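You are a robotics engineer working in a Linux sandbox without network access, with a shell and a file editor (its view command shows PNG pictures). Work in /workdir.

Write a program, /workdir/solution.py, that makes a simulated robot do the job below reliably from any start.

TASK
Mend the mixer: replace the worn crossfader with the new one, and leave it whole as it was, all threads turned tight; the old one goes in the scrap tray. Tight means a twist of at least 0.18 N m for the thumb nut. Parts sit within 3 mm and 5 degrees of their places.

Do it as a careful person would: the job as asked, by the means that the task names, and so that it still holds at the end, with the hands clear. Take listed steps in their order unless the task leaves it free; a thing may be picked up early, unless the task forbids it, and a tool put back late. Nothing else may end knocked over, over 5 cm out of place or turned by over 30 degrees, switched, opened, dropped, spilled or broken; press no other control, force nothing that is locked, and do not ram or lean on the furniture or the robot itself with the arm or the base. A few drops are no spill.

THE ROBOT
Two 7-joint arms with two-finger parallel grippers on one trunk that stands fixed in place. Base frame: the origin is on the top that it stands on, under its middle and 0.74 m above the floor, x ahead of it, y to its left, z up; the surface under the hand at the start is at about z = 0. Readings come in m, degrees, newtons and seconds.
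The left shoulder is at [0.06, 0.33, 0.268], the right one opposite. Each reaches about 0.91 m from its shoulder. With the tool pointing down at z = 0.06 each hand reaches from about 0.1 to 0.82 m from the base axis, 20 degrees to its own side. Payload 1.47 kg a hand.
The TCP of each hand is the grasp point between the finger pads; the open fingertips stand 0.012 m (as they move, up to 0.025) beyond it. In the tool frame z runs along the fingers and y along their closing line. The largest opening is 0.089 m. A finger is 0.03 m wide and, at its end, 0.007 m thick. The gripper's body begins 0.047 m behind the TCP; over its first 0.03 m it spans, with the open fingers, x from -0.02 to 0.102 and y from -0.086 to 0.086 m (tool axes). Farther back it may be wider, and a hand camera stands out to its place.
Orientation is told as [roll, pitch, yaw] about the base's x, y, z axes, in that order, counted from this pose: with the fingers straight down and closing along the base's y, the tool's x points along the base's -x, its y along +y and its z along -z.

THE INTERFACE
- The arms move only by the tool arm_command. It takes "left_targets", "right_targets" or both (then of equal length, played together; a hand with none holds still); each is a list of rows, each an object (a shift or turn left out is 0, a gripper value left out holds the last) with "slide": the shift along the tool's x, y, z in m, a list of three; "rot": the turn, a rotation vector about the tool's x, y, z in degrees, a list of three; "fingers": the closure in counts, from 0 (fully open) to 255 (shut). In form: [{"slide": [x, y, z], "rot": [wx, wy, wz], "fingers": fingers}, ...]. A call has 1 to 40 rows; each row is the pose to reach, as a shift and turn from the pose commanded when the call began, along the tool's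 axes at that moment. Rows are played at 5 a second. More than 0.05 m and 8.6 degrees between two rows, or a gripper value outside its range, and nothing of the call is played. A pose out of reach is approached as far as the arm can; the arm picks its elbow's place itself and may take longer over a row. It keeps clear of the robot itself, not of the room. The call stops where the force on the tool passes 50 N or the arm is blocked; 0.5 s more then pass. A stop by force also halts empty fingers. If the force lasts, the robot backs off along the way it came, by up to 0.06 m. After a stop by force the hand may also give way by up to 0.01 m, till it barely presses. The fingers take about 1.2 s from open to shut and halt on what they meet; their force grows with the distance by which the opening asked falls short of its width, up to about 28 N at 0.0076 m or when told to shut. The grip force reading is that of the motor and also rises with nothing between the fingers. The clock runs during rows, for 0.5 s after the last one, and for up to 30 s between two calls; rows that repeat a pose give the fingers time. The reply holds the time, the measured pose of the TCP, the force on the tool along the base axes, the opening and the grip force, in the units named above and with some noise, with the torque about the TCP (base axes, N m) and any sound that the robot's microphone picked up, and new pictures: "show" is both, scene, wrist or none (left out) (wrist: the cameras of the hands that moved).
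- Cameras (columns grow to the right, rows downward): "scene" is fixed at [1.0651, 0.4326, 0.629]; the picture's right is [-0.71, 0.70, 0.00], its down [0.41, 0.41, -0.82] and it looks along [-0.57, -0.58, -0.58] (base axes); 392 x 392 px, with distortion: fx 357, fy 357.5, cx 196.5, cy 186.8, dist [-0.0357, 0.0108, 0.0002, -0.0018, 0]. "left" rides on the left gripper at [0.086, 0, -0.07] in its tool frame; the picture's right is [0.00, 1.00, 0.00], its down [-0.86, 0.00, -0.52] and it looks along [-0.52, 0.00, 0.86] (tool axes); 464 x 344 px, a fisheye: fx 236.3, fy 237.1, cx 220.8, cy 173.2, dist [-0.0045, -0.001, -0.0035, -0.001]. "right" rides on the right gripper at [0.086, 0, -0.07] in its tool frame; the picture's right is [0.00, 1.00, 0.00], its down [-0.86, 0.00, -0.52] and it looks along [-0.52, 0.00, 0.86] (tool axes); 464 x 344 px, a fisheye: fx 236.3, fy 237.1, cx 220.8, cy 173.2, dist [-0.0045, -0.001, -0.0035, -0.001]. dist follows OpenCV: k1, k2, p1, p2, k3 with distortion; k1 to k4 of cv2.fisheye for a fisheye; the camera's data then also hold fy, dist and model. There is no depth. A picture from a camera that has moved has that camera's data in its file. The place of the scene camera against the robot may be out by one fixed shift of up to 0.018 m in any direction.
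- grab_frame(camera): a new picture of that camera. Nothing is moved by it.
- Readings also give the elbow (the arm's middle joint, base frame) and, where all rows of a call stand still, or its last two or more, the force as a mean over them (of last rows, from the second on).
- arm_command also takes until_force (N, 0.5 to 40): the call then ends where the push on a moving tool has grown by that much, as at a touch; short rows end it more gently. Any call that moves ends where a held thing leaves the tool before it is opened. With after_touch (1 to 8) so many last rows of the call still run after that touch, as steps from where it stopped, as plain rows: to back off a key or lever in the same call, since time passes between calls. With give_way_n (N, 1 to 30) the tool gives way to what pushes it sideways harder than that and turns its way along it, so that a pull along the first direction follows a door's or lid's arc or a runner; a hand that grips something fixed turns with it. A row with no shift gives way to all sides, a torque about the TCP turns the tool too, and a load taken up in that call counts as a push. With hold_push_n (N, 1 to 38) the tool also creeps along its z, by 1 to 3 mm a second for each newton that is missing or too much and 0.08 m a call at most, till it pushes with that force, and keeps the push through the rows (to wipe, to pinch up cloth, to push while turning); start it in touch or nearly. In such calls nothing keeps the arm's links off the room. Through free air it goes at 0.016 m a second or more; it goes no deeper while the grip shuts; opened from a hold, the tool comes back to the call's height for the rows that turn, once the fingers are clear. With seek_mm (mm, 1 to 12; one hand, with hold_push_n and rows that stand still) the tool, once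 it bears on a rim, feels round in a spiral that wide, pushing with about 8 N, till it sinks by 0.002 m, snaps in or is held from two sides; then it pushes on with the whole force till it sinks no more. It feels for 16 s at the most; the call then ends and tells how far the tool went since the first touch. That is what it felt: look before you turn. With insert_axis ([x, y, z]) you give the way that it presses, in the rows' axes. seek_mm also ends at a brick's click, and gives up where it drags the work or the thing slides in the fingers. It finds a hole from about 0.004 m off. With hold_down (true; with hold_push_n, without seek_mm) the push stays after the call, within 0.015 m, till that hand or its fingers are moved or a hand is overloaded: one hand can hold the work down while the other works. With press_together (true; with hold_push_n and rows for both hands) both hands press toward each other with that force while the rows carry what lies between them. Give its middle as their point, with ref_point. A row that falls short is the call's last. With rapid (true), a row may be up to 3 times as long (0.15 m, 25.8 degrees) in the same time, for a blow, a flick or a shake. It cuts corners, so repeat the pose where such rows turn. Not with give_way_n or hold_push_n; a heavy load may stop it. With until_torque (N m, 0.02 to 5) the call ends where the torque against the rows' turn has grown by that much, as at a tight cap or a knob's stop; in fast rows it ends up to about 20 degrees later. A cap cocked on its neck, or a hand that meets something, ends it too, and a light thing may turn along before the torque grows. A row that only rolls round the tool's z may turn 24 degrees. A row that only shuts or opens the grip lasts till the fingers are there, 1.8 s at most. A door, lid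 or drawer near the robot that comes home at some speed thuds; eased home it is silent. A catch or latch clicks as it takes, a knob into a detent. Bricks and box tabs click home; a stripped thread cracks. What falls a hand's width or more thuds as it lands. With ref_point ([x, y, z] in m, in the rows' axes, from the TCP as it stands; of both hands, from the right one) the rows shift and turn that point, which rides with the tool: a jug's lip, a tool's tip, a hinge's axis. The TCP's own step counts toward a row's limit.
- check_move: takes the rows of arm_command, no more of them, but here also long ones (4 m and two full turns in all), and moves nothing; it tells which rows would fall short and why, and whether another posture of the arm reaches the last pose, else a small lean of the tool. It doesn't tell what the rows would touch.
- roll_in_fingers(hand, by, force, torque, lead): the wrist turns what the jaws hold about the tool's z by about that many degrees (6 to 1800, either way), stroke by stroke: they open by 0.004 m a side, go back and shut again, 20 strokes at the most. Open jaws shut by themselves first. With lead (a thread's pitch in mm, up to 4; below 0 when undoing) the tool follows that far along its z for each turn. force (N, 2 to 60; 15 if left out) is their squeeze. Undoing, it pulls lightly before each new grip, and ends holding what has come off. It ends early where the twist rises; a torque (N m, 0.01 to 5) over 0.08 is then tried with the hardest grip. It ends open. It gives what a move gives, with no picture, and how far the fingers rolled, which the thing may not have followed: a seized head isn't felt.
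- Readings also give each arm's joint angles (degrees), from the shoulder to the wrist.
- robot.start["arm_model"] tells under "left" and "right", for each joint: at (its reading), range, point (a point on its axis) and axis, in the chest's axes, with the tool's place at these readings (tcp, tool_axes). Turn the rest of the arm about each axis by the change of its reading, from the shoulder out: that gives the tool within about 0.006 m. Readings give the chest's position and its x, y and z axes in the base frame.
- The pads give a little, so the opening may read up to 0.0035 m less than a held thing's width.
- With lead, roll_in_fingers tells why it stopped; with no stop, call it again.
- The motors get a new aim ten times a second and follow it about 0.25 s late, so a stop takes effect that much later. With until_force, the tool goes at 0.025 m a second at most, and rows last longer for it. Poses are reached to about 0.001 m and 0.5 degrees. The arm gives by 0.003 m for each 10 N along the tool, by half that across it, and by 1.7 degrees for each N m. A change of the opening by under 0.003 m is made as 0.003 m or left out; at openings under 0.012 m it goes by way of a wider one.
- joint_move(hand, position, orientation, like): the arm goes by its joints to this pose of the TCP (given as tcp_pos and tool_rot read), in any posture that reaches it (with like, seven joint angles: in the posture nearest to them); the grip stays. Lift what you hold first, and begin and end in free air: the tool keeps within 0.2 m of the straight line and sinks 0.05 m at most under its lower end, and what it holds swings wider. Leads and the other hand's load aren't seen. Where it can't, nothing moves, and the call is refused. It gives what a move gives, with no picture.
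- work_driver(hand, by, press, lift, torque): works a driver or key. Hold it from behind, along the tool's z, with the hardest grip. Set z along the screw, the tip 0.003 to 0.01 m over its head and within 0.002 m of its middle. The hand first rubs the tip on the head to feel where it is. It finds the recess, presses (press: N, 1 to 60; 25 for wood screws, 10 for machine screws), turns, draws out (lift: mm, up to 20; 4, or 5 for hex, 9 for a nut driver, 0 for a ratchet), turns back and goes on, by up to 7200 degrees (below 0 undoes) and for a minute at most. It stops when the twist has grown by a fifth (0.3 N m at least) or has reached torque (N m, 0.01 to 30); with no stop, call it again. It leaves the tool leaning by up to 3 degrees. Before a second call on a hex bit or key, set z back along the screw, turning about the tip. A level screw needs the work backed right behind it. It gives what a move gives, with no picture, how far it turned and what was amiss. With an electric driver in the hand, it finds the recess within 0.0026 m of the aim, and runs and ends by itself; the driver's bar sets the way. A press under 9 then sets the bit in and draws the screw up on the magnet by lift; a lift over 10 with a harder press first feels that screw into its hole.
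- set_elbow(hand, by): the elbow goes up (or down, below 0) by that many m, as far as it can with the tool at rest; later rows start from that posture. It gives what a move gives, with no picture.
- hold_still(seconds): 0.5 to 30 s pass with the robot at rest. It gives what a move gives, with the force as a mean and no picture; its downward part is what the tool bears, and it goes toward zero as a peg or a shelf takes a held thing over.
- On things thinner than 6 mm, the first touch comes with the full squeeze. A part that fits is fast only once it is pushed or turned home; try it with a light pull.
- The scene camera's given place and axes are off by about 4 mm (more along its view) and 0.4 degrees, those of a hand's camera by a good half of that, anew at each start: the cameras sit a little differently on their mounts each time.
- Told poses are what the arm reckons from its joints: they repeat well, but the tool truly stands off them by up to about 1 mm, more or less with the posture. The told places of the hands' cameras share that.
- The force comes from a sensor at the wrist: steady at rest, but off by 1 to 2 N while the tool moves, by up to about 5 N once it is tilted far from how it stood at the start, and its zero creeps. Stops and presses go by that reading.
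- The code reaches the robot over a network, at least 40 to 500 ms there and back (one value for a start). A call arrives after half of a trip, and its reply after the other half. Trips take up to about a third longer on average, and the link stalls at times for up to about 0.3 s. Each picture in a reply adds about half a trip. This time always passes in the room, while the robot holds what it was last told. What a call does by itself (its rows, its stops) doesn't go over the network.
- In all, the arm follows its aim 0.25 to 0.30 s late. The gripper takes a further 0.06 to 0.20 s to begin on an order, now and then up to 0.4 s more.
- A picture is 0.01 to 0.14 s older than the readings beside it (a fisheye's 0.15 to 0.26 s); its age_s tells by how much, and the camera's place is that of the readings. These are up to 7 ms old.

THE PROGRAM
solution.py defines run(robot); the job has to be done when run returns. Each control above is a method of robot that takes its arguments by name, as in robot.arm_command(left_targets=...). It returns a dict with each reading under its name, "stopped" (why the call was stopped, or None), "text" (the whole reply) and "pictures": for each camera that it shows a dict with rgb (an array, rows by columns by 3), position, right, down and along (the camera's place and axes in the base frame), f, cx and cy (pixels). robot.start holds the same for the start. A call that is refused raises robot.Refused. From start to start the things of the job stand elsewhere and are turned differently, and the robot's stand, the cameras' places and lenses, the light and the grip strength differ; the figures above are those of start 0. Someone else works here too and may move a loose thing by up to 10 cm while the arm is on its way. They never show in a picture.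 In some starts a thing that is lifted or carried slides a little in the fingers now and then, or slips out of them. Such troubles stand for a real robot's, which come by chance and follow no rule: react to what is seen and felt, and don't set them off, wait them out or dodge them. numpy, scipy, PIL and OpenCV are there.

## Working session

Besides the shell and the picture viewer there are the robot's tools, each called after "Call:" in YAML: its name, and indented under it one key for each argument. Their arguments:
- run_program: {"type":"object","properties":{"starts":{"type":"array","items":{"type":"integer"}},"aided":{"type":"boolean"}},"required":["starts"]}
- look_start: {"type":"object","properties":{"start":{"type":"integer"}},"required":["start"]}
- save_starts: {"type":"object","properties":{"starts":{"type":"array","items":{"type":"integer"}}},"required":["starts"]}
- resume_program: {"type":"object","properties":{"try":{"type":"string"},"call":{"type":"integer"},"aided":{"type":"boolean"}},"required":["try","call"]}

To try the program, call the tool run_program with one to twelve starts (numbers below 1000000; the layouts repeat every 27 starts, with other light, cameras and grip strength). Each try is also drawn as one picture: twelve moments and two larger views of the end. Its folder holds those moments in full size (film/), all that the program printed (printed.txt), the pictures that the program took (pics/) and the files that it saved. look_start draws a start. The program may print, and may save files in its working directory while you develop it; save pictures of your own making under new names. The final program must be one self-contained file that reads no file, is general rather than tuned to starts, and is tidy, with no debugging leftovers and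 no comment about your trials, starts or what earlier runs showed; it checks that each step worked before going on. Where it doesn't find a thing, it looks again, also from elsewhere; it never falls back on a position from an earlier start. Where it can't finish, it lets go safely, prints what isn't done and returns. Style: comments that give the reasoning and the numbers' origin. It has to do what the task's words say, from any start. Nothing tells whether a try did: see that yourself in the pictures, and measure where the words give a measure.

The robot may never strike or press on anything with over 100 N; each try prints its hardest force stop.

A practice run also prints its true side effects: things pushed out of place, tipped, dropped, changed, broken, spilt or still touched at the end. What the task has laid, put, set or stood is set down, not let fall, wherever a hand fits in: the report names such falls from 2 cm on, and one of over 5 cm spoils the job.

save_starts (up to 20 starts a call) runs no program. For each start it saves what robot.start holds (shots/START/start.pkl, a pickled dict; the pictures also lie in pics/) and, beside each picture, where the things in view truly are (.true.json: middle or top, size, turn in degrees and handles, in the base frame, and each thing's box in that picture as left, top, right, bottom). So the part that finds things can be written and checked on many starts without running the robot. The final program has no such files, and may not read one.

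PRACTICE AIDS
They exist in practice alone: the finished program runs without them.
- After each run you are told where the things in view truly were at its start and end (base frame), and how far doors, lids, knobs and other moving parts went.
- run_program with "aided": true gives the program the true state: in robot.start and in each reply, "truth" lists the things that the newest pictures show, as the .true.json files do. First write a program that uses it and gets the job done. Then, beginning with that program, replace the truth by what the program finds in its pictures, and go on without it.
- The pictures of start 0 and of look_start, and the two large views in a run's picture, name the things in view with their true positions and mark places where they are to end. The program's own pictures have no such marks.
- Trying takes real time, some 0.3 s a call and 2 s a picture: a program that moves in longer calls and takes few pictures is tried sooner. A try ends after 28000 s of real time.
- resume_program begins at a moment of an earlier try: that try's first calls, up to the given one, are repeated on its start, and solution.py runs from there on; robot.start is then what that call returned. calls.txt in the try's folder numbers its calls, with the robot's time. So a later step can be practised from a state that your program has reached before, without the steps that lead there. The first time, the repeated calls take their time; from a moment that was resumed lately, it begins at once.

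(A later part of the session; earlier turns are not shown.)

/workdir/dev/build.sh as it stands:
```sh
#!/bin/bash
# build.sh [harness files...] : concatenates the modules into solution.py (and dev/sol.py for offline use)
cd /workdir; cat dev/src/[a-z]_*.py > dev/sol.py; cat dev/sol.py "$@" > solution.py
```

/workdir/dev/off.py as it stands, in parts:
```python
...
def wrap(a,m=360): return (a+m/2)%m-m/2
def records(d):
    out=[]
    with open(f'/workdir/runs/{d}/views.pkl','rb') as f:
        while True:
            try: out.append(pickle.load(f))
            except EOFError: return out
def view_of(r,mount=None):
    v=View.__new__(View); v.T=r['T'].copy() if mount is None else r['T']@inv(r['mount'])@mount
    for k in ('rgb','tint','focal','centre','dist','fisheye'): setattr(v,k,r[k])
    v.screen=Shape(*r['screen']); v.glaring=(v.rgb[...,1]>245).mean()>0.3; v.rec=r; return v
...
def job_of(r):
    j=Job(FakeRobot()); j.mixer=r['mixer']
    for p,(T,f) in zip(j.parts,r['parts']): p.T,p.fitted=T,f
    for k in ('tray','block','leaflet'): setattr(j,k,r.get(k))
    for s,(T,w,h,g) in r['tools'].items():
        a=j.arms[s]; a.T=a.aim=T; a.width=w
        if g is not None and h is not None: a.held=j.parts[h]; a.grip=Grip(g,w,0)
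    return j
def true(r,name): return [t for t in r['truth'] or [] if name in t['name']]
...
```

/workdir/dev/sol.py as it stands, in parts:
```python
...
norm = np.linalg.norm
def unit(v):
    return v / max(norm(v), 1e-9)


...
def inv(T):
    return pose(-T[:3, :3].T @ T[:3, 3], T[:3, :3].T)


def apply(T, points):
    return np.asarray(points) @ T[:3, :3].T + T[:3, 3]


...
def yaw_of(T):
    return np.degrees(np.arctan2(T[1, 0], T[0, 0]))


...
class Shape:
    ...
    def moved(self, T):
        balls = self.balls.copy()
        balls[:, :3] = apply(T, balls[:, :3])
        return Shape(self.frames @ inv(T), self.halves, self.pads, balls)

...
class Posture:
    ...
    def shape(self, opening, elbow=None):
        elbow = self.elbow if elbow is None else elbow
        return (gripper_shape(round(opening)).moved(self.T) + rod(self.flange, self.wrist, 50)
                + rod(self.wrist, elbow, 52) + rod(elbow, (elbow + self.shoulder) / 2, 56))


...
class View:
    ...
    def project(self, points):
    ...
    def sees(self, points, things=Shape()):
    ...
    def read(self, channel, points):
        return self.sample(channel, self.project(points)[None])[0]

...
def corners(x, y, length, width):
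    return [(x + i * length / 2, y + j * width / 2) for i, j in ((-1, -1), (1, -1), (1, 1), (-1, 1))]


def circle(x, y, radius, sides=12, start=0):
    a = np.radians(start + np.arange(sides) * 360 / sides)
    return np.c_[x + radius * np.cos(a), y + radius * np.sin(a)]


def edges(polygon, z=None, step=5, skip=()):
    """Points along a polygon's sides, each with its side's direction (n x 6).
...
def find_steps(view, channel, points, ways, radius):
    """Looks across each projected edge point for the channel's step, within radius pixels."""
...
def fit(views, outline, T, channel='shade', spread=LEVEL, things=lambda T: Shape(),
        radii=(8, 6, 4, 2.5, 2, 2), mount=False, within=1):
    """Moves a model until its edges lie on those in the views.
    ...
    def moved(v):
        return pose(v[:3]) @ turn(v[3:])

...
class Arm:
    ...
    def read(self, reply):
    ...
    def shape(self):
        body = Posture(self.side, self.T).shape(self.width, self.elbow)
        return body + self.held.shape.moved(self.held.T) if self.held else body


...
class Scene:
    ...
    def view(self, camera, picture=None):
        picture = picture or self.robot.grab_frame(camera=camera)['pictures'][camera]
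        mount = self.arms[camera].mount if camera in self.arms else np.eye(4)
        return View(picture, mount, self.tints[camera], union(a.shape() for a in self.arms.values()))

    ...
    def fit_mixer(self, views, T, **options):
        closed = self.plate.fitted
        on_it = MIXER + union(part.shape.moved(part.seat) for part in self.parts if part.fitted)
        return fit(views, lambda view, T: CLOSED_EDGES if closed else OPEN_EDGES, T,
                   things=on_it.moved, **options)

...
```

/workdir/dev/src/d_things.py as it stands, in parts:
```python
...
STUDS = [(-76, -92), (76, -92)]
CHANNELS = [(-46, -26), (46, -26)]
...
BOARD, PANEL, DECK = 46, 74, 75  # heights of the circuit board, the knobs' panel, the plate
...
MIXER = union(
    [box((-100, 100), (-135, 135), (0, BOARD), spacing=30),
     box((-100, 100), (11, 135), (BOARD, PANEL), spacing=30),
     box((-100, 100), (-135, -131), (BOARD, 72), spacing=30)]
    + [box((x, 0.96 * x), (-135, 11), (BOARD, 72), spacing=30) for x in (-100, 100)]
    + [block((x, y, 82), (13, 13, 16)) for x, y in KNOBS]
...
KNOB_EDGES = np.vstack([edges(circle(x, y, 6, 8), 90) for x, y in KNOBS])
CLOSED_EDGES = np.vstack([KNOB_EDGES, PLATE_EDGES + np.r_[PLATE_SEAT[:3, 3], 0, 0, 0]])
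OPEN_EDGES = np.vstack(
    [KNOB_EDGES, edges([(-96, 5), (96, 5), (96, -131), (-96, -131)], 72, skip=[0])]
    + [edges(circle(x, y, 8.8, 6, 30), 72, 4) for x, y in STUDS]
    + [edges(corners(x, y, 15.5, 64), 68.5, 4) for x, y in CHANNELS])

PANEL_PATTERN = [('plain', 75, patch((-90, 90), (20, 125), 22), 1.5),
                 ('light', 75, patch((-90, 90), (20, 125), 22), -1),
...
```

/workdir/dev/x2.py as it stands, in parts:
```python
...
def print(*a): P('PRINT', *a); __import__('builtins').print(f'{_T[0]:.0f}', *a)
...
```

View /workdir/v/a.png

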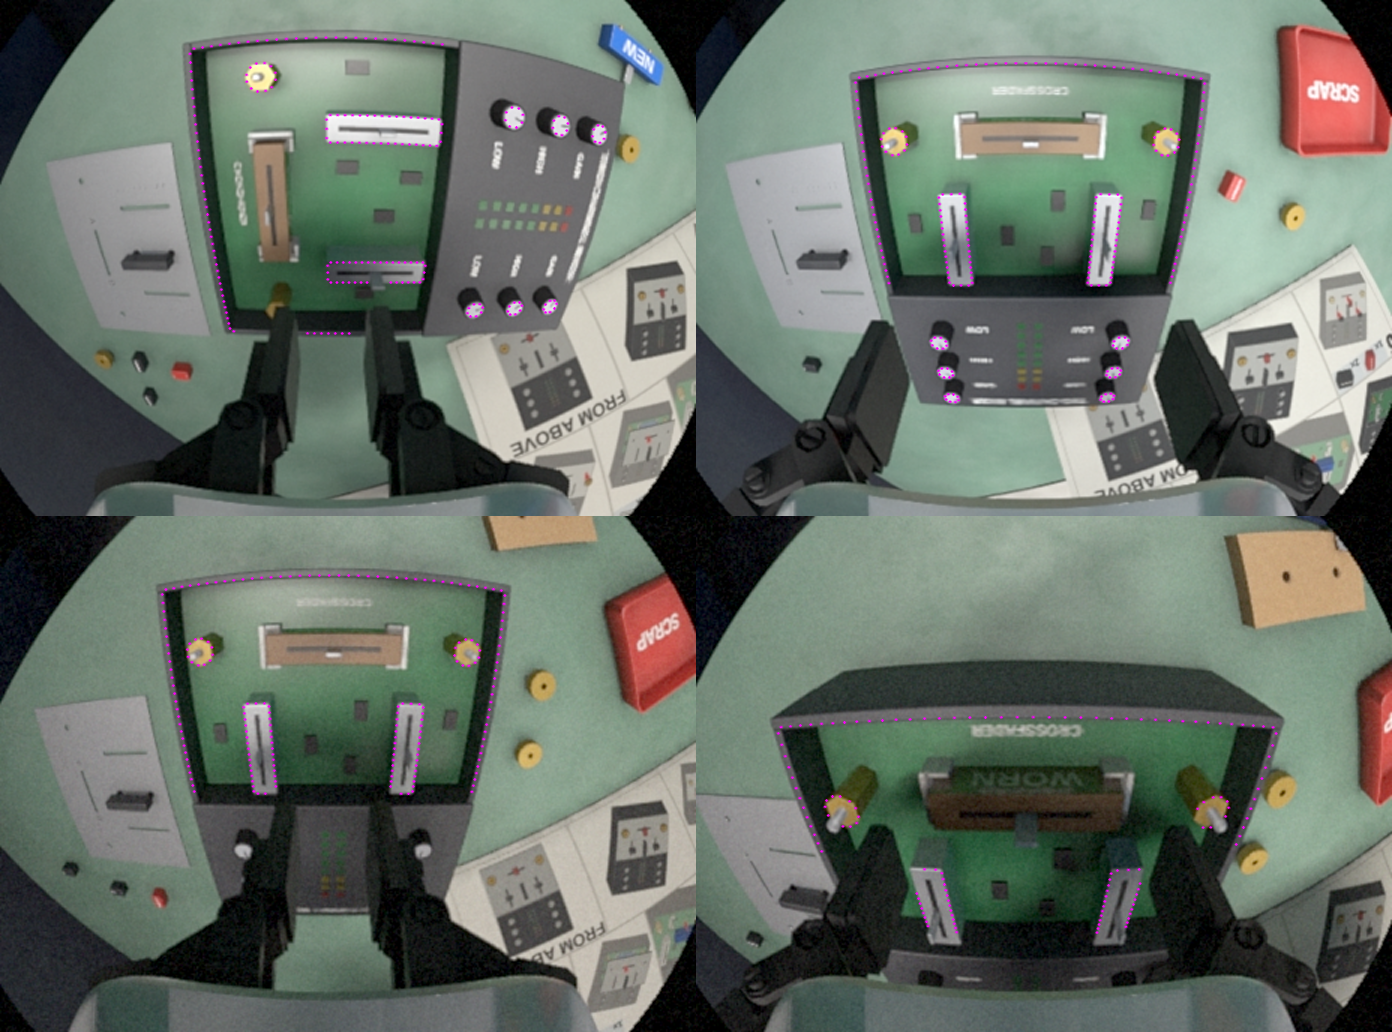

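```bash
cd /workdir; python3 - <<'E'
p='dev/src/d_things.py'; s=open(p).read()
a=s.index("OPEN_EDGES = np.vstack("); b=s.index("PANEL_PATTERN =")
s=s[:a]+'''INSIDE_EDGES = np.vstack([KNOB_EDGES] + [edges(circle(x, y, 8.8, 6, 30), 72, 4) for x, y in STUDS]
                         + [edges(corners(x, y, 15.5, 64), 68.5, 4) for x, y in CHANNELS])
WALL_EDGES = np.vstack([edges([(-96, 5), (96, 5), (96, -131), (-96, -131)], 72, skip=[0]),
                        edges([(-100, 5), (-100, -135), (100, -135), (100, 5)], 72, skip=[3]),
                        edges([(-94, 11), (94, 11)], PANEL, skip=[1])])


def open_edges(view, T):
    """Of the case's rims only those show well that have a dark face in view below them."""
    towards = unit(apply(inv(T), view.T[:3, 3]) - WALL_EDGES[:, :3])
    facing = (towards * np.cross(WALL_EDGES[:, 3:], Z)).sum(1) > 0.1
    return np.vstack([INSIDE_EDGES, WALL_EDGES[facing]])


'''+s[b:]
open(p,'w').write(s)
p='dev/src/a_geometry.py'; s=open(p).read()
s=s.replace("    return v / max(norm(v), 1e-9)","    return v / np.maximum(norm(v, axis=-1, keepdims=True), 1e-9)")
open(p,'w').write(s)
p='dev/src/f_scene.py'; s=open(p).read()
s=s.replace('''        closed = self.plate.fitted
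''','''        outline = (lambda view, T: CLOSED_EDGES) if self.plate.fitted else open_edges
''').replace('''fit(views, lambda view, T: CLOSED_EDGES if closed else OPEN_EDGES, T,
                   things=on_it.moved, **options)''','''fit(views, outline, T, things=on_it.moved, **options)''')
open(p,'w').write(s)
E
dev/build.sh; cat > v/t6.py <<'E'
import sys; sys.path.insert(0,'/workdir/dev')
from off import *
import sol
C=[]
for d in sorted(glob.glob('runs/01[4-5]*')):
  d=d[5:]; last=None
  for k,r in enumerate(records(d)):
    j=job_of(r)
    if j.plate.fitted: last=j.mixer
    if r['cam']!='scene' and not j.plate.fitted and true(r,'mixer'):
        v=view_of(r); T=last
        if norm(v.T[:3,3]-apply(T,(0,-60,75)))<260 and not any(a.held is j.plate for a in j.arms.values()): C.append((d,k,v,j,T))
out=[];E=[]
for d,k,v,j,T in C:
    F,share,n,_=j.fit_mixer([v],T); out.append((share,n,*(inv(T)@F)[:2,3],wrap(yaw_of(F)-yaw_of(T))))
    o=open_edges(v,F); o=o[v.sees(apply(F,o[:,:3]),(MIXER+(j.worn.shape.moved(j.worn.seat))).moved(F))]
    P=apply(F,o[:,:3]); uv,nn,good=find_steps(v,'shade',P,o[:,3:]@F[:3,:3].T,3); e=((uv-v.project(P))*nn).sum(1)*norm(P-v.T[:3,3],axis=1)/236
    E+=[(*a,x,g) for a,x,g in zip(o,e,good)]
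out=np.array(out); print(out.mean(0).round(2),out.std(0).round(2),np.sort(out[:,0])[:8].round(2))
E=np.array(E); G={}
for x,y,z,dx,dy,dz,e,g in E:
    key=('knob' if z==90 else 'panel' if z==74 else f'chan {dx*1:.0f},{dy*np.sign(x):.0f}' if z==68.5 else 'stud' if 60<abs(x)<90 and abs(y+92)<12 else f'side{abs(x):.0f}' if abs(dy)>.5 else f'front{y:.0f}')
    G.setdefault(key,[]).append((e,g))
for k,g in G.items(): g=np.array(g); ok=g[:,1]>0; print(k,len(g),'good',ok.mean().round(2),'median out mm',np.median(g[ok,0]).round(2),'sd',g[ok,0].std().round(2))
E
python3 v/t6.py
```

```text
[  0.63 116.62   0.25   0.4    0.15] [ 0.06 25.27  1.35  0.68  0.21] [0.53 0.54 0.54 0.54 0.55 0.55 0.57 0.57]
knob 813 good 0.86 median out mm 0.37 sd 0.39
stud 812 good 0.82 median out mm -0.36 sd 0.4
chan 1,-0 110 good 0.84 median out mm 0.35 sd 0.32
chan 0,-1 1131 good 0.92 median out mm 0.02 sd 0.24
chan -1,-0 97 good 0.88 median out mm -0.37 sd 0.45
chan 0,1 941 good 0.92 median out mm 0.01 sd 0.27
chan 1,0 99 good 0.82 median out mm 0.34 sd 0.29
chan -1,0 90 good 0.93 median out mm -0.32 sd 0.46
side96 1369 good 0.64 median out mm 1.01 sd 0.75
front-131 222 good 0.92 median out mm -0.08 sd 0.13
panel 948 good 0.9 median out mm -0.21 sd 0.26
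front-135 600 good 0.89 median out mm 0.0 sd 0.07
```

```bash
cd /workdir && ls && wc -l dev/src/*.py && cat dev/src/a_geometry.py dev/src/b_robot_model.py
```

```text
dev
pics
runs
shots
solution.py
start0
v
  164 dev/src/a_geometry.py
   82 dev/src/b_robot_model.py
  230 dev/src/c_vision.py
  224 dev/src/d_things.py
  122 dev/src/e_arm.py
  353 dev/src/f_scene.py
  533 dev/src/g_job.py
 1708 total
"""Replace the worn crossfader of the scratch mixer.

The order is the leaflet's: caps, thumb nuts and plate come off, the worn fader goes
into the scrap tray, the new one goes in, then plate, nuts and caps go back on.

Every thing is looked at just before it is handled, and every grasp and path is checked
against a model of the scene made of boxes. Fits are found by touch. A step that goes
wrong raises Trouble and is begun again from what the cameras then show.

Lengths are mm, angles degrees, forces N, torques N m. A pose is a 4 x 4 matrix.
"""
from functools import cached_property, lru_cache
from itertools import islice, product

import cv2
import numpy as np
from scipy.spatial.transform import Rotation


class Trouble(Exception):
    """A step did not go as meant; it may be tried again."""


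class GiveUp(Exception):
    """The job cannot be finished."""


# ------------------------------------------------------------------------ geometry

X, Y, Z = np.eye(3)
norm = np.linalg.norm


def unit(v):
    return v / np.maximum(norm(v, axis=-1, keepdims=True), 1e-9)


def pose(place=(0, 0, 0), axes=np.eye(3)):
    T = np.eye(4)
    T[:3, :3], T[:3, 3] = axes, place
    return T


def turn(axis, degrees=1.0):
    return pose(axes=cv2.Rodrigues(np.radians(degrees * np.asarray(axis, float)))[0])


def at(x, y, z=0, yaw=0):
    return pose((x, y, z)) @ turn(Z, yaw)


def inv(T):
    return pose(-T[:3, :3].T @ T[:3, 3], T[:3, :3].T)


def apply(T, points):
    return np.asarray(points) @ T[:3, :3].T + T[:3, 3]


def rotvec(T):
    return Rotation.from_matrix(T[:3, :3]).as_rotvec(degrees=True)


def yaw_of(T):
    return np.degrees(np.arctan2(T[1, 0], T[0, 0]))


def angle(u, v):
    return np.degrees(np.arccos(np.clip(unit(u) @ unit(v), -1, 1)))


def apart(A, B):
    return norm(A[:3, 3] - B[:3, 3])


def raised(T, by):
    return pose(Z * by) @ T


def backed(T, by):
    """A tool pose drawn back along its fingers."""
    return T @ pose(Z * -by)


def ramp(values, zero, one):
    return np.clip((values - zero) / (one - zero), 0, 1)


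class Shape:
    """Boxes, each wrapped in a pad, and balls that cover their surfaces."""

    def __init__(self, frames=(), halves=(), pads=(), balls=()):
        self.frames = np.reshape(frames, (-1, 4, 4))  # these map the world into each box
        self.halves = np.reshape(halves, (-1, 3))
        self.pads = np.asarray(pads, float)
        self.balls = np.reshape(balls, (-1, 4))  # x, y, z, radius

    def __add__(self, other):
        return Shape(*(np.concatenate([getattr(self, name), getattr(other, name)])
                       for name in ('frames', 'halves', 'pads', 'balls')))

    def moved(self, T):
        balls = self.balls.copy()
        balls[:, :3] = apply(T, balls[:, :3])
        return Shape(self.frames @ inv(T), self.halves, self.pads, balls)

    def local(self, points):
        return self.frames[:, :3, :3] @ points.T + self.frames[:, :3, 3:]

    def depth(self, points):
        """Each point's distance from the shape, below 0 inside it."""
        q = np.abs(self.local(points)) - self.halves[..., None]
        d = np.sqrt((np.maximum(q, 0) ** 2).sum(1)) + np.minimum(q.max(1), 0)
        return (d - self.pads[:, None]).min(0, initial=1e3)

    def gap(self, other):
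        return (other.depth(self.balls[:, :3]) - self.balls[:, 3]).min(initial=1e3)

    def bottom(self):
        return (self.balls[:, 2] - self.balls[:, 3]).min()

    def top(self):
        return (self.balls[:, 2] + self.balls[:, 3]).max()

    def hides(self, eye, points, grow=0):
        """Which points lie behind the shape as seen from the eye (a point on it does not)."""
        hidden = np.zeros(len(points), bool)
        end = 1 - 2 / norm(points - eye, axis=1)
        for frame, half in zip(self.frames, self.halves + self.pads[:, None] + grow):
            start = apply(frame, eye)
            if np.any(np.abs(start) > half):
                way = apply(frame, points) - start + 1e-9
                a, b = (-half - start) / way, (half - start) / way
                hidden |= (np.maximum(np.minimum(a, b).max(1), 0)
                           < np.minimum(np.maximum(a, b).min(1), end))
        return hidden


def box(xs, ys, zs, pad=0, spacing=16):
    low, high = np.sort([xs, ys, zs], axis=1).T
    ticks = [np.linspace(a, b, int(np.ceil((b - a) / spacing)) + 1) for a, b in zip(low, high)]
    points = np.array(list(product(*ticks)))
    points = points[((points == low) | (points == high)).any(1)]
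    return Shape(pose(-(low + high) / 2), (high - low) / 2, [pad],
                 np.c_[points, np.full(len(points), pad)])


def block(centre, size, **options):
    return box(*[(c - s / 2, c + s / 2) for c, s in zip(centre, size)], **options)


def rod(a, b, radius):
    a, b = np.asarray(a, float), np.asarray(b, float)
    z = unit(b - a)
    x = np.eye(3)[np.argmin(np.abs(z))]
    x = unit(x - z * (x @ z))
    y = z[[1, 2, 0]] * x[[2, 0, 1]] - z[[2, 0, 1]] * x[[1, 2, 0]]
    points = np.linspace(a, b, int(2 * norm(b - a) / radius) + 2)
    return Shape(inv(pose((a + b) / 2, np.c_[x, y, z])), (0, 0, norm(b - a) / 2), [radius],
                 np.c_[points, np.full(len(points), radius)])


def union(shapes):
    return sum(shapes, Shape())


# ------------------------------------------------------------------ the robot's body

SHOULDER = {'left': np.array([60, 330, 268.0]), 'right': np.array([60, -330, 268.0])}
DOWN = np.diag([-1.0, 1, -1, 1])  # the tool's axes at roll, pitch, yaw = 0
CAMERA = np.array([86, 0, -70.0])  # the hand camera in the tool frame
OPEN = 88.7
# Link lengths, from robot.start["arm_model"].
UPPER_ARM, FOREARM, WRIST_OFFSET, WRIST_TO_TCP = 297.7, 351.2, 76, 247
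REACH = 632  # shoulder to wrist; 649 is the straight arm, which follows poorly
SPIN = 140  # the last joint turns further, but then the arm swings its elbow out


def tip_length(opening):
    """How far the fingertips stand beyond the TCP: they swing forward as they close."""
    return np.interp(opening, [0, 12, 23, 33, 47, 68, OPEN],
                     [24.8, 25.6, 25.8, 25.2, 23.8, 19.9, 12.8])


@lru_cache(None)
def gripper_shape(opening):
    """The hand in its tool frame. All but the fingers' ends carry a pad for safety."""
    tip, y = tip_length(opening), opening / 2
    knuckle = max(58, y + 38)
    parts = [box((-20, 20), (-knuckle, knuckle), (-50, -85), pad=4, spacing=22),
             box((-12, 12), (-22, 22), (-80, -140), pad=30, spacing=30),
             box((70, 102), (-17, 17), (-52, -88), pad=5, spacing=20),
             box((30, 80), (-12, 12), (-85, -125), pad=8, spacing=25),
             rod(Z * -150, Z * -WRIST_TO_TCP, 50)]
    for side in (-1, 1):
        parts += [box((-15, 15), (side * y, side * (y + 7)), (tip, tip - 20), spacing=7.5),
                  box((-15, 15), (side * y, side * (y + 14)), (tip - 20, tip - 40), spacing=10),
                  box((-15, 15), (side * (y + 4), side * (y + 28)), (tip - 42, -50), pad=3)]
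    return union(parts)


class Posture:
    """The elbow-up posture that the arm takes for a tool pose."""

    def __init__(self, side, T):
        self.T, self.shoulder, z = T, SHOULDER[side], T[:3, 2]
        self.flange = T[:3, 3] - WRIST_TO_TCP * z
        back = self.shoulder - self.flange
        for _ in range(4):  # the wrist's offset points back along the forearm
            offset = unit(back - z * (back @ z))
            self.wrist = self.flange + WRIST_OFFSET * offset
            self.stretch = norm(self.wrist - self.shoulder)
            line = (self.wrist - self.shoulder) / self.stretch
            up = unit(Z - line * line[2])
            along = (UPPER_ARM ** 2 + self.stretch ** 2 - FOREARM ** 2) / (2 * self.stretch)
            self.elbow = (self.shoulder + along * line
                          + np.sqrt(max(UPPER_ARM ** 2 - along ** 2, 0)) * up)
            forearm = unit(self.elbow - self.wrist)
            # The forearm's axis passes the elbow 77.5 mm to the outside.
            back = 0.975 * forearm + 0.221 * unit(up - forearm * (up @ forearm))
        self.spin = np.degrees(np.arctan2(-back @ T[:3, 1], -back @ T[:3, 0]))
        self.bend = angle(-back, z)  # near 0 the wrist is singular

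    def possible(self, slack=0):
        return (220 < self.stretch < REACH + slack and abs(self.spin) < SPIN + 2 * slack
                and 22 - slack < self.bend < 150)

    def effort(self):
        """A cost that favours an upright tool, a bent arm and a centred last joint."""
        return (angle(self.T[:3, 2], -Z) + max(self.stretch - 600, 0) / 5
                + (self.spin / 50) ** 2)

    def shape(self, opening, elbow=None):
        elbow = self.elbow if elbow is None else elbow
        return (gripper_shape(round(opening)).moved(self.T) + rod(self.flange, self.wrist, 50)
                + rod(self.wrist, elbow, 52) + rod(elbow, (elbow + self.shoulder) / 2, 56))


def tool_axes(yaw, tilt=0):
    """Fingers down, then tilted about their closing line; a tilt above 0 lifts the camera."""
    return turn(Z, yaw) @ turn(Y, tilt) @ DOWN


# The arms' columns, and the pole with its clamp that stands between them.
STAND = union([rod(s * (1, 1, 0), s, 65) for s in SHOULDER.values()]
              + [rod((0, 0, 0), (-130, 0, 700), 30), box((-90, 60), (-35, 35), (0, 70), pad=5)])
```

```bash
cd /workdir && cat dev/src/c_vision.py
```

```text
# -------------------------------------------------------------------------- pictures

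def table_tint(rgb):
    """The table's colour as log ratios red / green and blue / green: the white balance."""
    f = cv2.GaussianBlur(rgb.astype(np.float32), (0, 0), 1.5) + 4
    tints = np.log(f[..., ::2] / f[..., 1:2])[f[..., 1] > 50]
    tint = np.array([-0.2, -0.17])  # the usual grey green
    for radius in (0.2, 0.12, 0.08):
        near = tints[norm(tints - tint, axis=1) < radius]
        if len(near) > 500:
            tint = np.median(near, axis=0)
    return tint


class View:
    """One picture, where it was taken from, and what of the robot stood in its way."""

    def __init__(self, picture, mount, tint, screen):
        u, _, v = np.linalg.svd(np.transpose([picture[k] for k in ('right', 'down', 'along')]))
        self.T = pose(np.multiply(picture['position'], 1000), u @ v) @ mount
        self.rgb, self.tint, self.screen = picture['rgb'], tint, screen
        self.focal = np.array([picture['f'], picture['fy']])
        self.centre = np.array([picture['cx'], picture['cy']])
        self.dist, self.fisheye = picture['dist'], picture['model'] == 'fisheye'
        self.glaring = (self.rgb[..., 1] > 245).mean() > 0.3  # too bright to tell colours

    def project(self, points):
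        x, y, z = apply(inv(self.T), points).T
        k = self.dist
        if self.fisheye:
            r = np.hypot(x, y) + 1e-9
            t = np.arctan2(r, z)
            scale = t * np.polyval([k[3], k[2], k[1], k[0], 1], t * t) / r
        else:
            z = np.maximum(z, 1)
            scale = np.polyval([k[4], k[1], k[0], 1], np.minimum((x * x + y * y) / z ** 2, 2)) / z
        return np.c_[x, y] * scale[:, None] * self.focal + self.centre

    def sees(self, points, things=Shape()):
        uv, eye = self.project(points), self.T[:3, 3]
        seen = ((uv > 3) & (uv < np.subtract(self.rgb.shape[1::-1], 4))).all(1)
        if self.fisheye:  # the lens leaves the picture's corners black
            seen &= norm((uv - self.centre) / self.focal, axis=1) < 1.03
        inside = points[seen]
        seen[seen] = ~(self.screen.hides(eye, inside, grow=2) | things.hides(eye, inside))
        return seen

    def sample(self, channel, uv):
        uv = uv.astype(np.float32)
        return cv2.remap(self.channels[channel], uv[..., 0], uv[..., 1], cv2.INTER_LINEAR,
                         borderMode=cv2.BORDER_REPLICATE)

    def read(self, channel, points):
        return self.sample(channel, self.project(points)[None])[0]

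    @cached_property
    def channels(self):
        """How much each pixel looks like each material, from 0 to 1, and its brightness.

        Colours are log ratios against the table's, so that light and shade drop out.
        In (warm, cool): grey is (0.23, 0.16), paper (0.27, 0.05), wood (0.5, -0.2),
        brass (0.5, -0.8), red (1.3, 0.1) and blue (-0.5, 0.8).
        """
        f = cv2.GaussianBlur(self.rgb.astype(np.float32), (0, 0), 0.7) + 4
        warm, cool = np.moveaxis(np.log(f[..., ::2] / f[..., 1:2]) - self.tint, 2, 0)
        warm, cool, grey = warm.astype(np.float32), cool.astype(np.float32), f.mean(2)
        table = ramp(np.hypot(warm, cool), 0.2, 0.11)
        lit = grey[(table > 0.5) & (grey > 40)]
        level = float(np.median(lit)) if len(lit) > 500 else 110.0
        shade = np.log(grey / level + 0.1) - 0.1
        table *= ramp(shade, -1.5, -1.1)
        plain = ramp(np.hypot(warm - 0.23, cool - 0.13), 0.22, 0.12)
        coloured = ramp(shade, -1.9, -1.5)  # in the black, colour is only noise
        shade_around, table_around = (cv2.morphologyEx(c, cv2.MORPH_CLOSE, np.ones((55, 55)))
                                      for c in (shade, table))
        return {
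            'shade': shade,
            'table': table,
            'plain': plain,
            'light': ramp(shade, -0.6, 0.6),
            'paper': ramp(np.hypot(warm - 0.27, cool - 0.04), 0.2, 0.1) * ramp(shade, -0.7, -0.3),
            'red': ramp(warm + cool, 0.45, 0.95) * ramp(warm, 0.4, 0.7) * coloured,
            'brass': ramp(-cool, 0.05, 0.5) * ramp(warm, 0.05, 0.25) * coloured,
            'brown': ramp(warm - cool, 0.25, 0.55) * ramp(warm, 1.05, 0.85) * coloured,
            'blue': ramp(cool - warm, 0.15, 0.6) * coloured,
            'black': np.maximum(ramp(shade_around - shade, 0.35, 0.95), plain * table_around),
        }


def plan_view(views, channels, xs, ys, z, things):
    """Maps of the plane at height z: +1 for each view that shows the material, -1 if not."""
    points = np.stack(np.broadcast_arrays(xs[:, None], ys[None], z), -1).reshape(-1, 3)
    maps = {channel: np.zeros((len(xs), len(ys)), np.float32) for channel in channels}
    for view in [view for view in views if not view.glaring] or views:
        seen = view.sees(points, things).reshape(len(xs), len(ys))
        uv = view.project(points).reshape(len(xs), len(ys), 2)
        for channel in channels:
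            maps[channel] += seen * (2 * view.sample(channel, uv) - 1)
    return maps


def sweep(views, pattern, centre, radius, step, yaws, floor=0, things=Shape(), count=4):
    """The places on a level where a pattern fits the views best, as (score, pose).

    A pattern is a list of (material, height, points, weight): a weight above 0 wants
    that material at those points, one below 0 wants anything else.
    """
    n = int(radius / step)
    rim = int(max(norm(points, axis=1).max() for _, _, points, _ in pattern) / step) + 1
    xs, ys = (c + step * np.arange(-n - rim, n + rim + 1) for c in centre[:2])
    maps = {z: plan_view(views, {c for c, h, _, _ in pattern if h == z}, xs, ys, floor + z, things)
            for z in {z for _, z, _, _ in pattern}}
    scores = np.zeros((len(yaws), 2 * n + 1, 2 * n + 1), np.float32)
    for score, yaw in zip(scores, yaws):
        for channel, z, points, weight in pattern:
            votes = maps[z][channel] * (weight / len(points))
            for i, j in np.rint(points @ turn(Z, -yaw)[:2, :2] / step).astype(int) + rim:
                score += votes[i:i + 2 * n + 1, j:j + 2 * n + 1]
    best, found = scores.max(0) / sum(abs(weight) for *_, weight in pattern), []
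    for _ in range(count):
        i, j = np.unravel_index(best.argmax(), best.shape)
        found.append((best[i, j], at(xs[rim + i], ys[rim + j], floor, yaws[scores[:, i, j].argmax()])))
        best[max(i - rim // 2, 0):i + rim // 2 + 1, max(j - rim // 2, 0):j + rim // 2 + 1] = -9
    return found


def patch(xs, ys, step):
    """Points that fill a rectangle."""
    return np.array(list(product(*(np.linspace(a, b, int((b - a) / step) + 1) for a, b in (xs, ys)))))


def corners(x, y, length, width):
    return [(x + i * length / 2, y + j * width / 2) for i, j in ((-1, -1), (1, -1), (1, 1), (-1, 1))]


def circle(x, y, radius, sides=12, start=0):
    a = np.radians(start + np.arange(sides) * 360 / sides)
    return np.c_[x + radius * np.cos(a), y + radius * np.sin(a)]


def edges(polygon, z=None, step=5, skip=()):
    """Points along a polygon's sides, each with its side's direction (n x 6).

    Counterclockwise from the camera, it is brighter within than without.
    """
    polygon = np.array(polygon, float) if z is None else np.c_[polygon, np.full(len(polygon), z)]
    found = []
    for i, (a, b) in enumerate(zip(polygon, np.roll(polygon, -1, axis=0))):
        n = max(int(norm(b - a) / step), 1)
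        if i not in skip:
            found += [np.r_[a + (b - a) * (k + 0.5) / n, unit(b - a)] for k in range(n)]
    return np.array(found)


def border(length, width, step, y=0):
    return edges(corners(0, y, length, width), 0, step)[:, :2]


def find_steps(view, channel, points, ways, radius):
    """Looks across each projected edge point for the channel's step, within radius pixels."""
    uv = view.project(points)
    along = view.project(points + 0.1 * ways) - uv
    along /= norm(along, axis=1, keepdims=True) + 1e-9
    out = along[:, ::-1] * (-1, 1)
    offsets = np.arange(-radius - 1.5, radius + 1.6, 0.5)
    line = uv[:, None] + offsets[:, None] * out[:, None]
    profile, shade = (sum(view.sample(name, line + k * along[:, None]) for k in (-1, 0, 1)) / 3
                      for name in (channel, 'shade'))
    if channel == 'shade':  # a blurred edge lies halfway in brightness, not in its log
        profile = np.exp(shade - shade.max(1, keepdims=True))
    elif channel == 'brass':  # a nut's side is too dark to have a colour, so its lit top is used
        lit = profile * np.exp(shade)
        profile = lit / (lit.max(1, keepdims=True) + 1e-6) * profile.max(1, keepdims=True)
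    steps, offsets = profile[:, :-4] - profile[:, 4:], offsets[2:-2]
    k = np.argmax(steps[:, 1:-1] * np.exp(-0.5 * (offsets[1:-1] / radius) ** 2), axis=1) + 1
    a, b, c = (steps[np.arange(len(k)), k + i] for i in (-1, 0, 1))
    offset = offsets[k] + 0.25 * np.clip((a - c) / np.minimum(a - 2 * b + c, -1e-6), -1, 1)
    return uv + out * offset[:, None], out, (b >= a) & (b >= c) & (b > 0.13)


LEVEL = (6, 6, 0, 0, 0, 4)  # how far a thing that stands level may be off: mm and degrees
MOUNT = (2.5, 2.5, 3, 0.25, 0.25, 0.25)  # the same for a hand's camera, from the task's text


def fit(views, outline, T, channel='shade', spread=LEVEL, things=lambda T: Shape(),
        radii=(8, 6, 4, 2.5, 2, 2), mount=False, within=1):
    """Moves a model until its edges lie on those in the views.

    outline(view, T) gives the model's edges in its own frame. With mount, the views'
    common camera is corrected too. Returns the pose, the share of the visible edge
    points that match, their number, and the camera's correction.
    """
    def moved(v):
        return pose(v[:3]) @ turn(v[3:])

    def errors(v):
        for view, told in zip(views, cameras):
            view.T = told @ moved(v[6:])
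        model = pose(v[:3]) @ T @ pose(axes=(inv(T) @ turn(v[3:6]) @ T)[:3, :3])
        return model, np.concatenate([((view.project(apply(model, own)) - uv) * out).sum(1)
                                      for view, own, uv, out in matches] + [np.zeros(0)])

    cameras, matches, visible = [view.T for view in views], [], 0
    scale = np.r_[spread, np.multiply(MOUNT, mount)]
    free, v = np.flatnonzero(scale), np.zeros(12)
    model, error = errors(v)
    for radius in radii:
        matches, visible, around = [], 0, things(model)
        for view in views:
            own = outline(view, model)
            own = own[view.sees(apply(model, own[:, :3]), around)]
            if len(own):
                uv, out, good = find_steps(view, channel, apply(model, own[:, :3]),
                                           own[:, 3:] @ model[:3, :3].T, radius)
                matches.append((view, own[good, :3], uv[good], out[good]))
                visible += len(own)
        for _ in range(3):  # Gauss-Newton; wrong matches weigh little, and spread is a prior
            error = errors(v)[1]
            slope = np.transpose([errors(v + 0.01 * scale * np.eye(12)[i])[1] - error
                                  for i in free]) / 0.01
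            weighted = slope.T / (1 + (3 * error / radius) ** 2)
            v[free] -= scale[free] * np.linalg.solve(weighted @ slope + np.eye(len(free)),
                                                     weighted @ error + v[free] / scale[free])
        model, error = errors(v)
    for view, told in zip(views, cameras):
        view.T = told
    matched = int((np.abs(error) < within).sum())
    return model, matched / max(visible, 1), matched, moved(v[6:])
```

```bash
cd /workdir && cat dev/src/d_things.py
```

```text
# ------------------------------------------------------------------------ the things
# Sizes were measured in calibrated pictures. The mixer's frame has its origin on the table
# under its middle; x runs along the crossfader and y towards the knobs.

KNOBS = [(x, y) for x in (-62, 62) for y in (39.4, 70.3, 101.2)]
STUDS = [(-76, -92), (76, -92)]
CHANNELS = [(-46, -26), (46, -26)]
SOCKET = (0, -90)
BOARD, PANEL, DECK = 46, 74, 75  # heights of the circuit board, the knobs' panel, the plate
PLATE_SEAT = at(0, -62, DECK - 1.5)

MIXER = union(
    [box((-100, 100), (-135, 135), (0, BOARD), spacing=30),
     box((-100, 100), (11, 135), (BOARD, PANEL), spacing=30),
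     box((-100, 100), (-135, -131), (BOARD, 72), spacing=30)]
    + [box((x, 0.96 * x), (-135, 11), (BOARD, 72), spacing=30) for x in (-100, 100)]
    + [block((x, y, 82), (13, 13, 16)) for x, y in KNOBS]
    + [block((x, y, 59), (15, 17, 26)) + block((x, y, 77), (5, 5, 11)) for x, y in STUDS]
    + [block((x, y, 57), (15.5, 64, 23)) + block((x, y, 78), (2, 8, 18)) for x, y in CHANNELS]
    + [block((x, SOCKET[1], 53), (6, 26, 14)) for x in (-40, 40)])

PLATE_EDGES = np.vstack(
    [edges(corners(0, 0, 200, 146), 1.5), edges(corners(0, -28, 52, 4)[::-1], 1.5, 4)]
    + [edges(corners(x, y + 62, 4, 52)[::-1], 1.5, 4) for x, y in CHANNELS])
KNOB_EDGES = np.vstack([edges(circle(x, y, 6, 8), 90) for x, y in KNOBS])
CLOSED_EDGES = np.vstack([KNOB_EDGES, PLATE_EDGES + np.r_[PLATE_SEAT[:3, 3], 0, 0, 0]])
INSIDE_EDGES = np.vstack([KNOB_EDGES] + [edges(circle(x, y, 8.8, 6, 30), 72, 4) for x, y in STUDS]
                         + [edges(corners(x, y, 15.5, 64), 68.5, 4) for x, y in CHANNELS])
WALL_EDGES = np.vstack([edges([(-96, 5), (96, 5), (96, -131), (-96, -131)], 72, skip=[0]),
                        edges([(-100, 5), (-100, -135), (100, -135), (100, 5)], 72, skip=[3]),
                        edges([(-94, 11), (94, 11)], PANEL, skip=[1])])


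def open_edges(view, T):
    """Of the case's rims only those show well that have a dark face in view below them."""
    towards = unit(apply(inv(T), view.T[:3, 3]) - WALL_EDGES[:, :3])
    facing = (towards * np.cross(WALL_EDGES[:, 3:], Z)).sum(1) > 0.1
    return np.vstack([INSIDE_EDGES, WALL_EDGES[facing]])


PANEL_PATTERN = [('plain', 75, patch((-90, 90), (20, 125), 22), 1.5),
                 ('light', 75, patch((-90, 90), (20, 125), 22), -1),
                 ('light', 90, np.array(KNOBS), 0.6),
                 ('light', 75, border(224, 294, 30), -1),
                 ('table', 40, border(290, 360, 40), 1.5)]
CLOSED_PATTERN = PANEL_PATTERN + [
    ('plain', 75, patch((-92, 92), (-127, 3), 20), 1.5), ('light', 75, patch((-92, 92), (-127, 3), 20), 2.5),
    ('brass', 85, np.vstack([circle(x, y, 7, 4) for x, y in STUDS]), 1)]
OPEN_PATTERN = PANEL_PATTERN + [
    ('light', 70, np.array(list(product((-46, 46), range(-52, 1, 13)))), 1), ('brass', 70, np.array(STUDS), 0.5),
    ('plain', 46, patch((-60, 60), (-110, -60), 20), -1), ('light', 70, border(194, 264, 25), -1.5)]

TRAY = union([box((-75, 75), (-55, 55), (0, 4), spacing=30)]
             + [box((x, x), (-55, 55), (0, 28), pad=3, spacing=30) for x in (-73, 73)]
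             + [box((-75, 75), (y, y), (0, 28), pad=3, spacing=30) for y in (-53, 53)])
TRAY_FLOOR = 4
TRAY_PATTERN = [('red', 30, border(140, 100, 14), 2), ('red', 30, border(110, 70, 18), 1),
                ('red', 30, border(168, 128, 16), -2)]
BLOCK = box((-50, 50), (-25, 25), (0, 12), pad=2, spacing=30)
BLOCK_PATTERN = [('brown', 14, patch((-44, 44), (-19, 19), 11), 3),
                 ('brown', 14, border(118, 68, 14), -2), ('table', 0, border(140, 90, 20), 1)]
# The leaflet is a sheet of 420 x 297 that leans back by 27 degrees on a prop.
LEAFLET = (box((-210, 210), (0, 4), (0, 297), pad=12, spacing=60).moved(at(0, -96) @ turn(X, -27))
           + box((-210, 210), (0, 96), (0, 170), pad=12, spacing=60))
LEAFLET_PATTERN = [('table', 0, patch((-200, 200), (-112, -112), 25), 1),
                   ('table', 0, patch((-200, 200), (-150, -150), 25), 0.5)]
for height in (10, 70, 130, 190, 250):
    sheet = (height * 0.51 - 96,) * 2
    LEAFLET_PATTERN += [('paper', height, patch((-200, 200), sheet, 25), 0.5),
                        ('table', height, patch((-200, 200), sheet, 40), -0.3),
                        ('paper', height, patch((-228, 228), sheet, 456), -0.3)]


TABLE = box((-1000, 2000), (-1500, 1500), (-200, 0), spacing=3000)
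TILTS = (0, 8, -8, 16, -16, 24, -24, 32, -32)


class Grip:
    """A way to hold a part: the tool's pose in the part's frame, and the width it reads."""

    def __init__(self, tool, width, tilt):
        self.tool, self.width, self.tilt = tool, width, tilt
        self.opening = min(width + 14, OPEN)


class Part:
    """Something to take off or put on. Its frame lies in the middle of its main body.

    half: half that body's size. inset: how far above its bottom the fingers end.
    entry: how far above its seat it first meets what it fits on.
    """
    rests = [np.eye(4)]
    yaws = (0, 180)  # the turns that leave it the same
    distance = 150  # for a close look
    rounding = 0  # how much smaller its outline looks than its box

    def __init__(self, name, colour, seat):
        self.name, self.colour, self.seat = name, colour, seat
        self.T, self.fitted = None, True
        self.settled = False  # it was set down, or seen closely, at T

    @property
    def upright(self):
        return self.T[2, 2] > 0.9

    def span(self, axis):
        """The width and the middle that the fingers find along one of its axes."""
        return 2 * np.abs(axis) @ self.half, np.zeros(3)

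    def rest_of(self, T):
        return max(self.rests, key=lambda rest: rest[2, :3] @ T[2, :3])

    def lying(self, x, y, floor, yaw, rest):
        return at(x, y, floor - self.shape.moved(rest).bottom(), yaw) @ rest

    def grip(self, rest, yaw, tilt):
        axes = tool_axes(yaw, tilt)
        width, middle = self.span((inv(rest) @ axes)[:3, 1])
        # Tilted, the 30 mm wide finger dips a corner; moved on a little it covers more.
        lean = np.sin(np.radians(tilt))
        low = self.inset - np.abs(rest[2, :3]) @ self.half + 15 * abs(lean)
        tip = apply(rest, middle) + Z * low + 12 * lean * tool_axes(yaw)[:3, 0]
        return Grip(inv(rest) @ backed(pose(tip) @ axes, tip_length(width)), width, tilt)

    def grips(self, T):
        return [self.grip(self.rest_of(T), yaw, tilt) for yaw in (0, 90, 180, 270) for tilt in TILTS]

    def vertices(self, T):
        return np.array(list(product((-1, 1), repeat=3))) * (self.half - self.rounding)

    def outline(self, view, T):
        vertices = self.vertices(T)
        uv = view.project(apply(T, vertices)).astype(np.float32)
        return edges(vertices[cv2.convexHull(uv, clockwise=True, returnPoints=False)[:, 0]], step=2.5)

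    def pattern(self):
        return [(self.colour, 10, circle(0, 0, 5, 6), 2), (self.colour, 10, circle(0, 0, 22), -1)]

    def marks(self, view, T):
        """How well the marks that tell its ends apart agree with a pose."""
        return 0


class Cap(Part):
    half, inset, entry, rounding = np.array([11, 7, 8.5]), 2.5, 9, 0.6
    shape = block((0, 0, 0), 2 * half, spacing=8)
    rests = [turn(X, a) for a in (0, 90, 180, 270)] + [turn(Y, a) for a in (90, 270)]

    def marks(self, view, T):
        """A white line runs along its top."""
        if T[:3, 2] @ unit(view.T[:3, 3] - T[:3, 3]) < 0.25:
            return 0
        line, *sides = (view.read('shade', apply(T, [(x, y, 8.5) for x in range(-7, 8, 2)]))
                        for y in (0, -3.5, 3.5))
        return np.clip(np.median(line - np.maximum(*sides)) - 0.15, -0.15, 0.3)


class Nut(Part):
    half, inset, entry = np.array([12.4, 12.4, 7.5]), 2.5, 8
    shape = block((0, 0, 0), 2 * half, spacing=9)
    rests = [np.eye(4), turn(X, 90)]
    climb, thread = 0.8 / 360, 6 * 360  # per degree; the stud holds six turns
    undone = 0  # degrees from tight

    def tool_at(self, grip, yaw, more=0):
        """The tool's pose on the nut as it stands on its thread, or when undone by more."""
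        return raised(self.T, (self.undone + more) * self.climb) @ turn(Z, yaw) @ grip.tool

    def grips(self, T):
        if T[2, 2] < 0.9:
            return super().grips(T)
        return [self.grip(np.eye(4), yaw, tilt) for yaw in range(0, 360, 30) for tilt in TILTS if tilt >= 0]

    def span(self, axis):
        return (15 if abs(axis[2]) > 0.7 else 24.8), np.zeros(3)

    def vertices(self, T):
        faces = (7.5,) if T[2, 2] > 0.9 else (-7.5, 7.5)
        return np.array([(x, y, z) for x, y in circle(0, 0, 12.5, 24) for z in faces])


class Plate(Part):
    half, inset, entry = np.array([100, 73, 1.5]), 10.5, 15
    shape = block((0, 0, 0), 2 * half, spacing=20) + box((-5, 5), (10, 60), (1.5, 25))
    yaws, distance = (0,), 230

    def span(self, axis):
        return 10, np.array([0, 24, 0])  # the handle's end nearest to the plate's middle

    def grips(self, T):
        return [self.grip(np.eye(4), yaw, tilt) for yaw in (90, 270) for tilt in TILTS]

    def outline(self, view, T):
        return PLATE_EDGES

    def pattern(self):
        face = patch((-92, 92), (-65, 65), 22)
        return [('plain', 3, face, 2), ('light', 3, face, 1), ('plain', 3, border(222, 168, 20), -2),
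                ('light', 15, patch((0, 0), (15, 55), 10), -0.7)]


class Fader(Part):
    half, inset, entry = np.array([38, 9, 11]), 5, 16
    shape = union([block((0, 0, 0), 2 * half, spacing=10), box((-4, 4), (-1, 1), (11, 29.5))]
                  + [block((x, 0, -14.25), (4, 4, 6.5)) for x in (-22, 22)])
    rests = [turn(X, 90), np.eye(4), turn(X, 270)]
    distance = 180

    def span(self, axis):
        if abs(axis[2]) > 0.7:  # from between its pins to the lever's tip
            return 40.5, Z * 9.25
        return super().span(axis)

    def pattern(self):
        return [(self.colour, 14, patch((-32, 32), (-5, 5), 8), 2),
                (self.colour, 14, border(98, 50, 12), -1.5)]

    def marks(self, view, T):
        """The grey lever stands on one side, two brass pins on the other."""
        lever = view.read('plain', apply(T, [(x, 0, z) for x in (-2, 0, 2) for z in (19, 22, 25, 28)]))
        pins = view.read('brass', apply(T, [(x, 0, z) for x in (-22, 22) for z in (-14, -16)]))
        return 0.3 * (lever.mean() + pins.mean())
```

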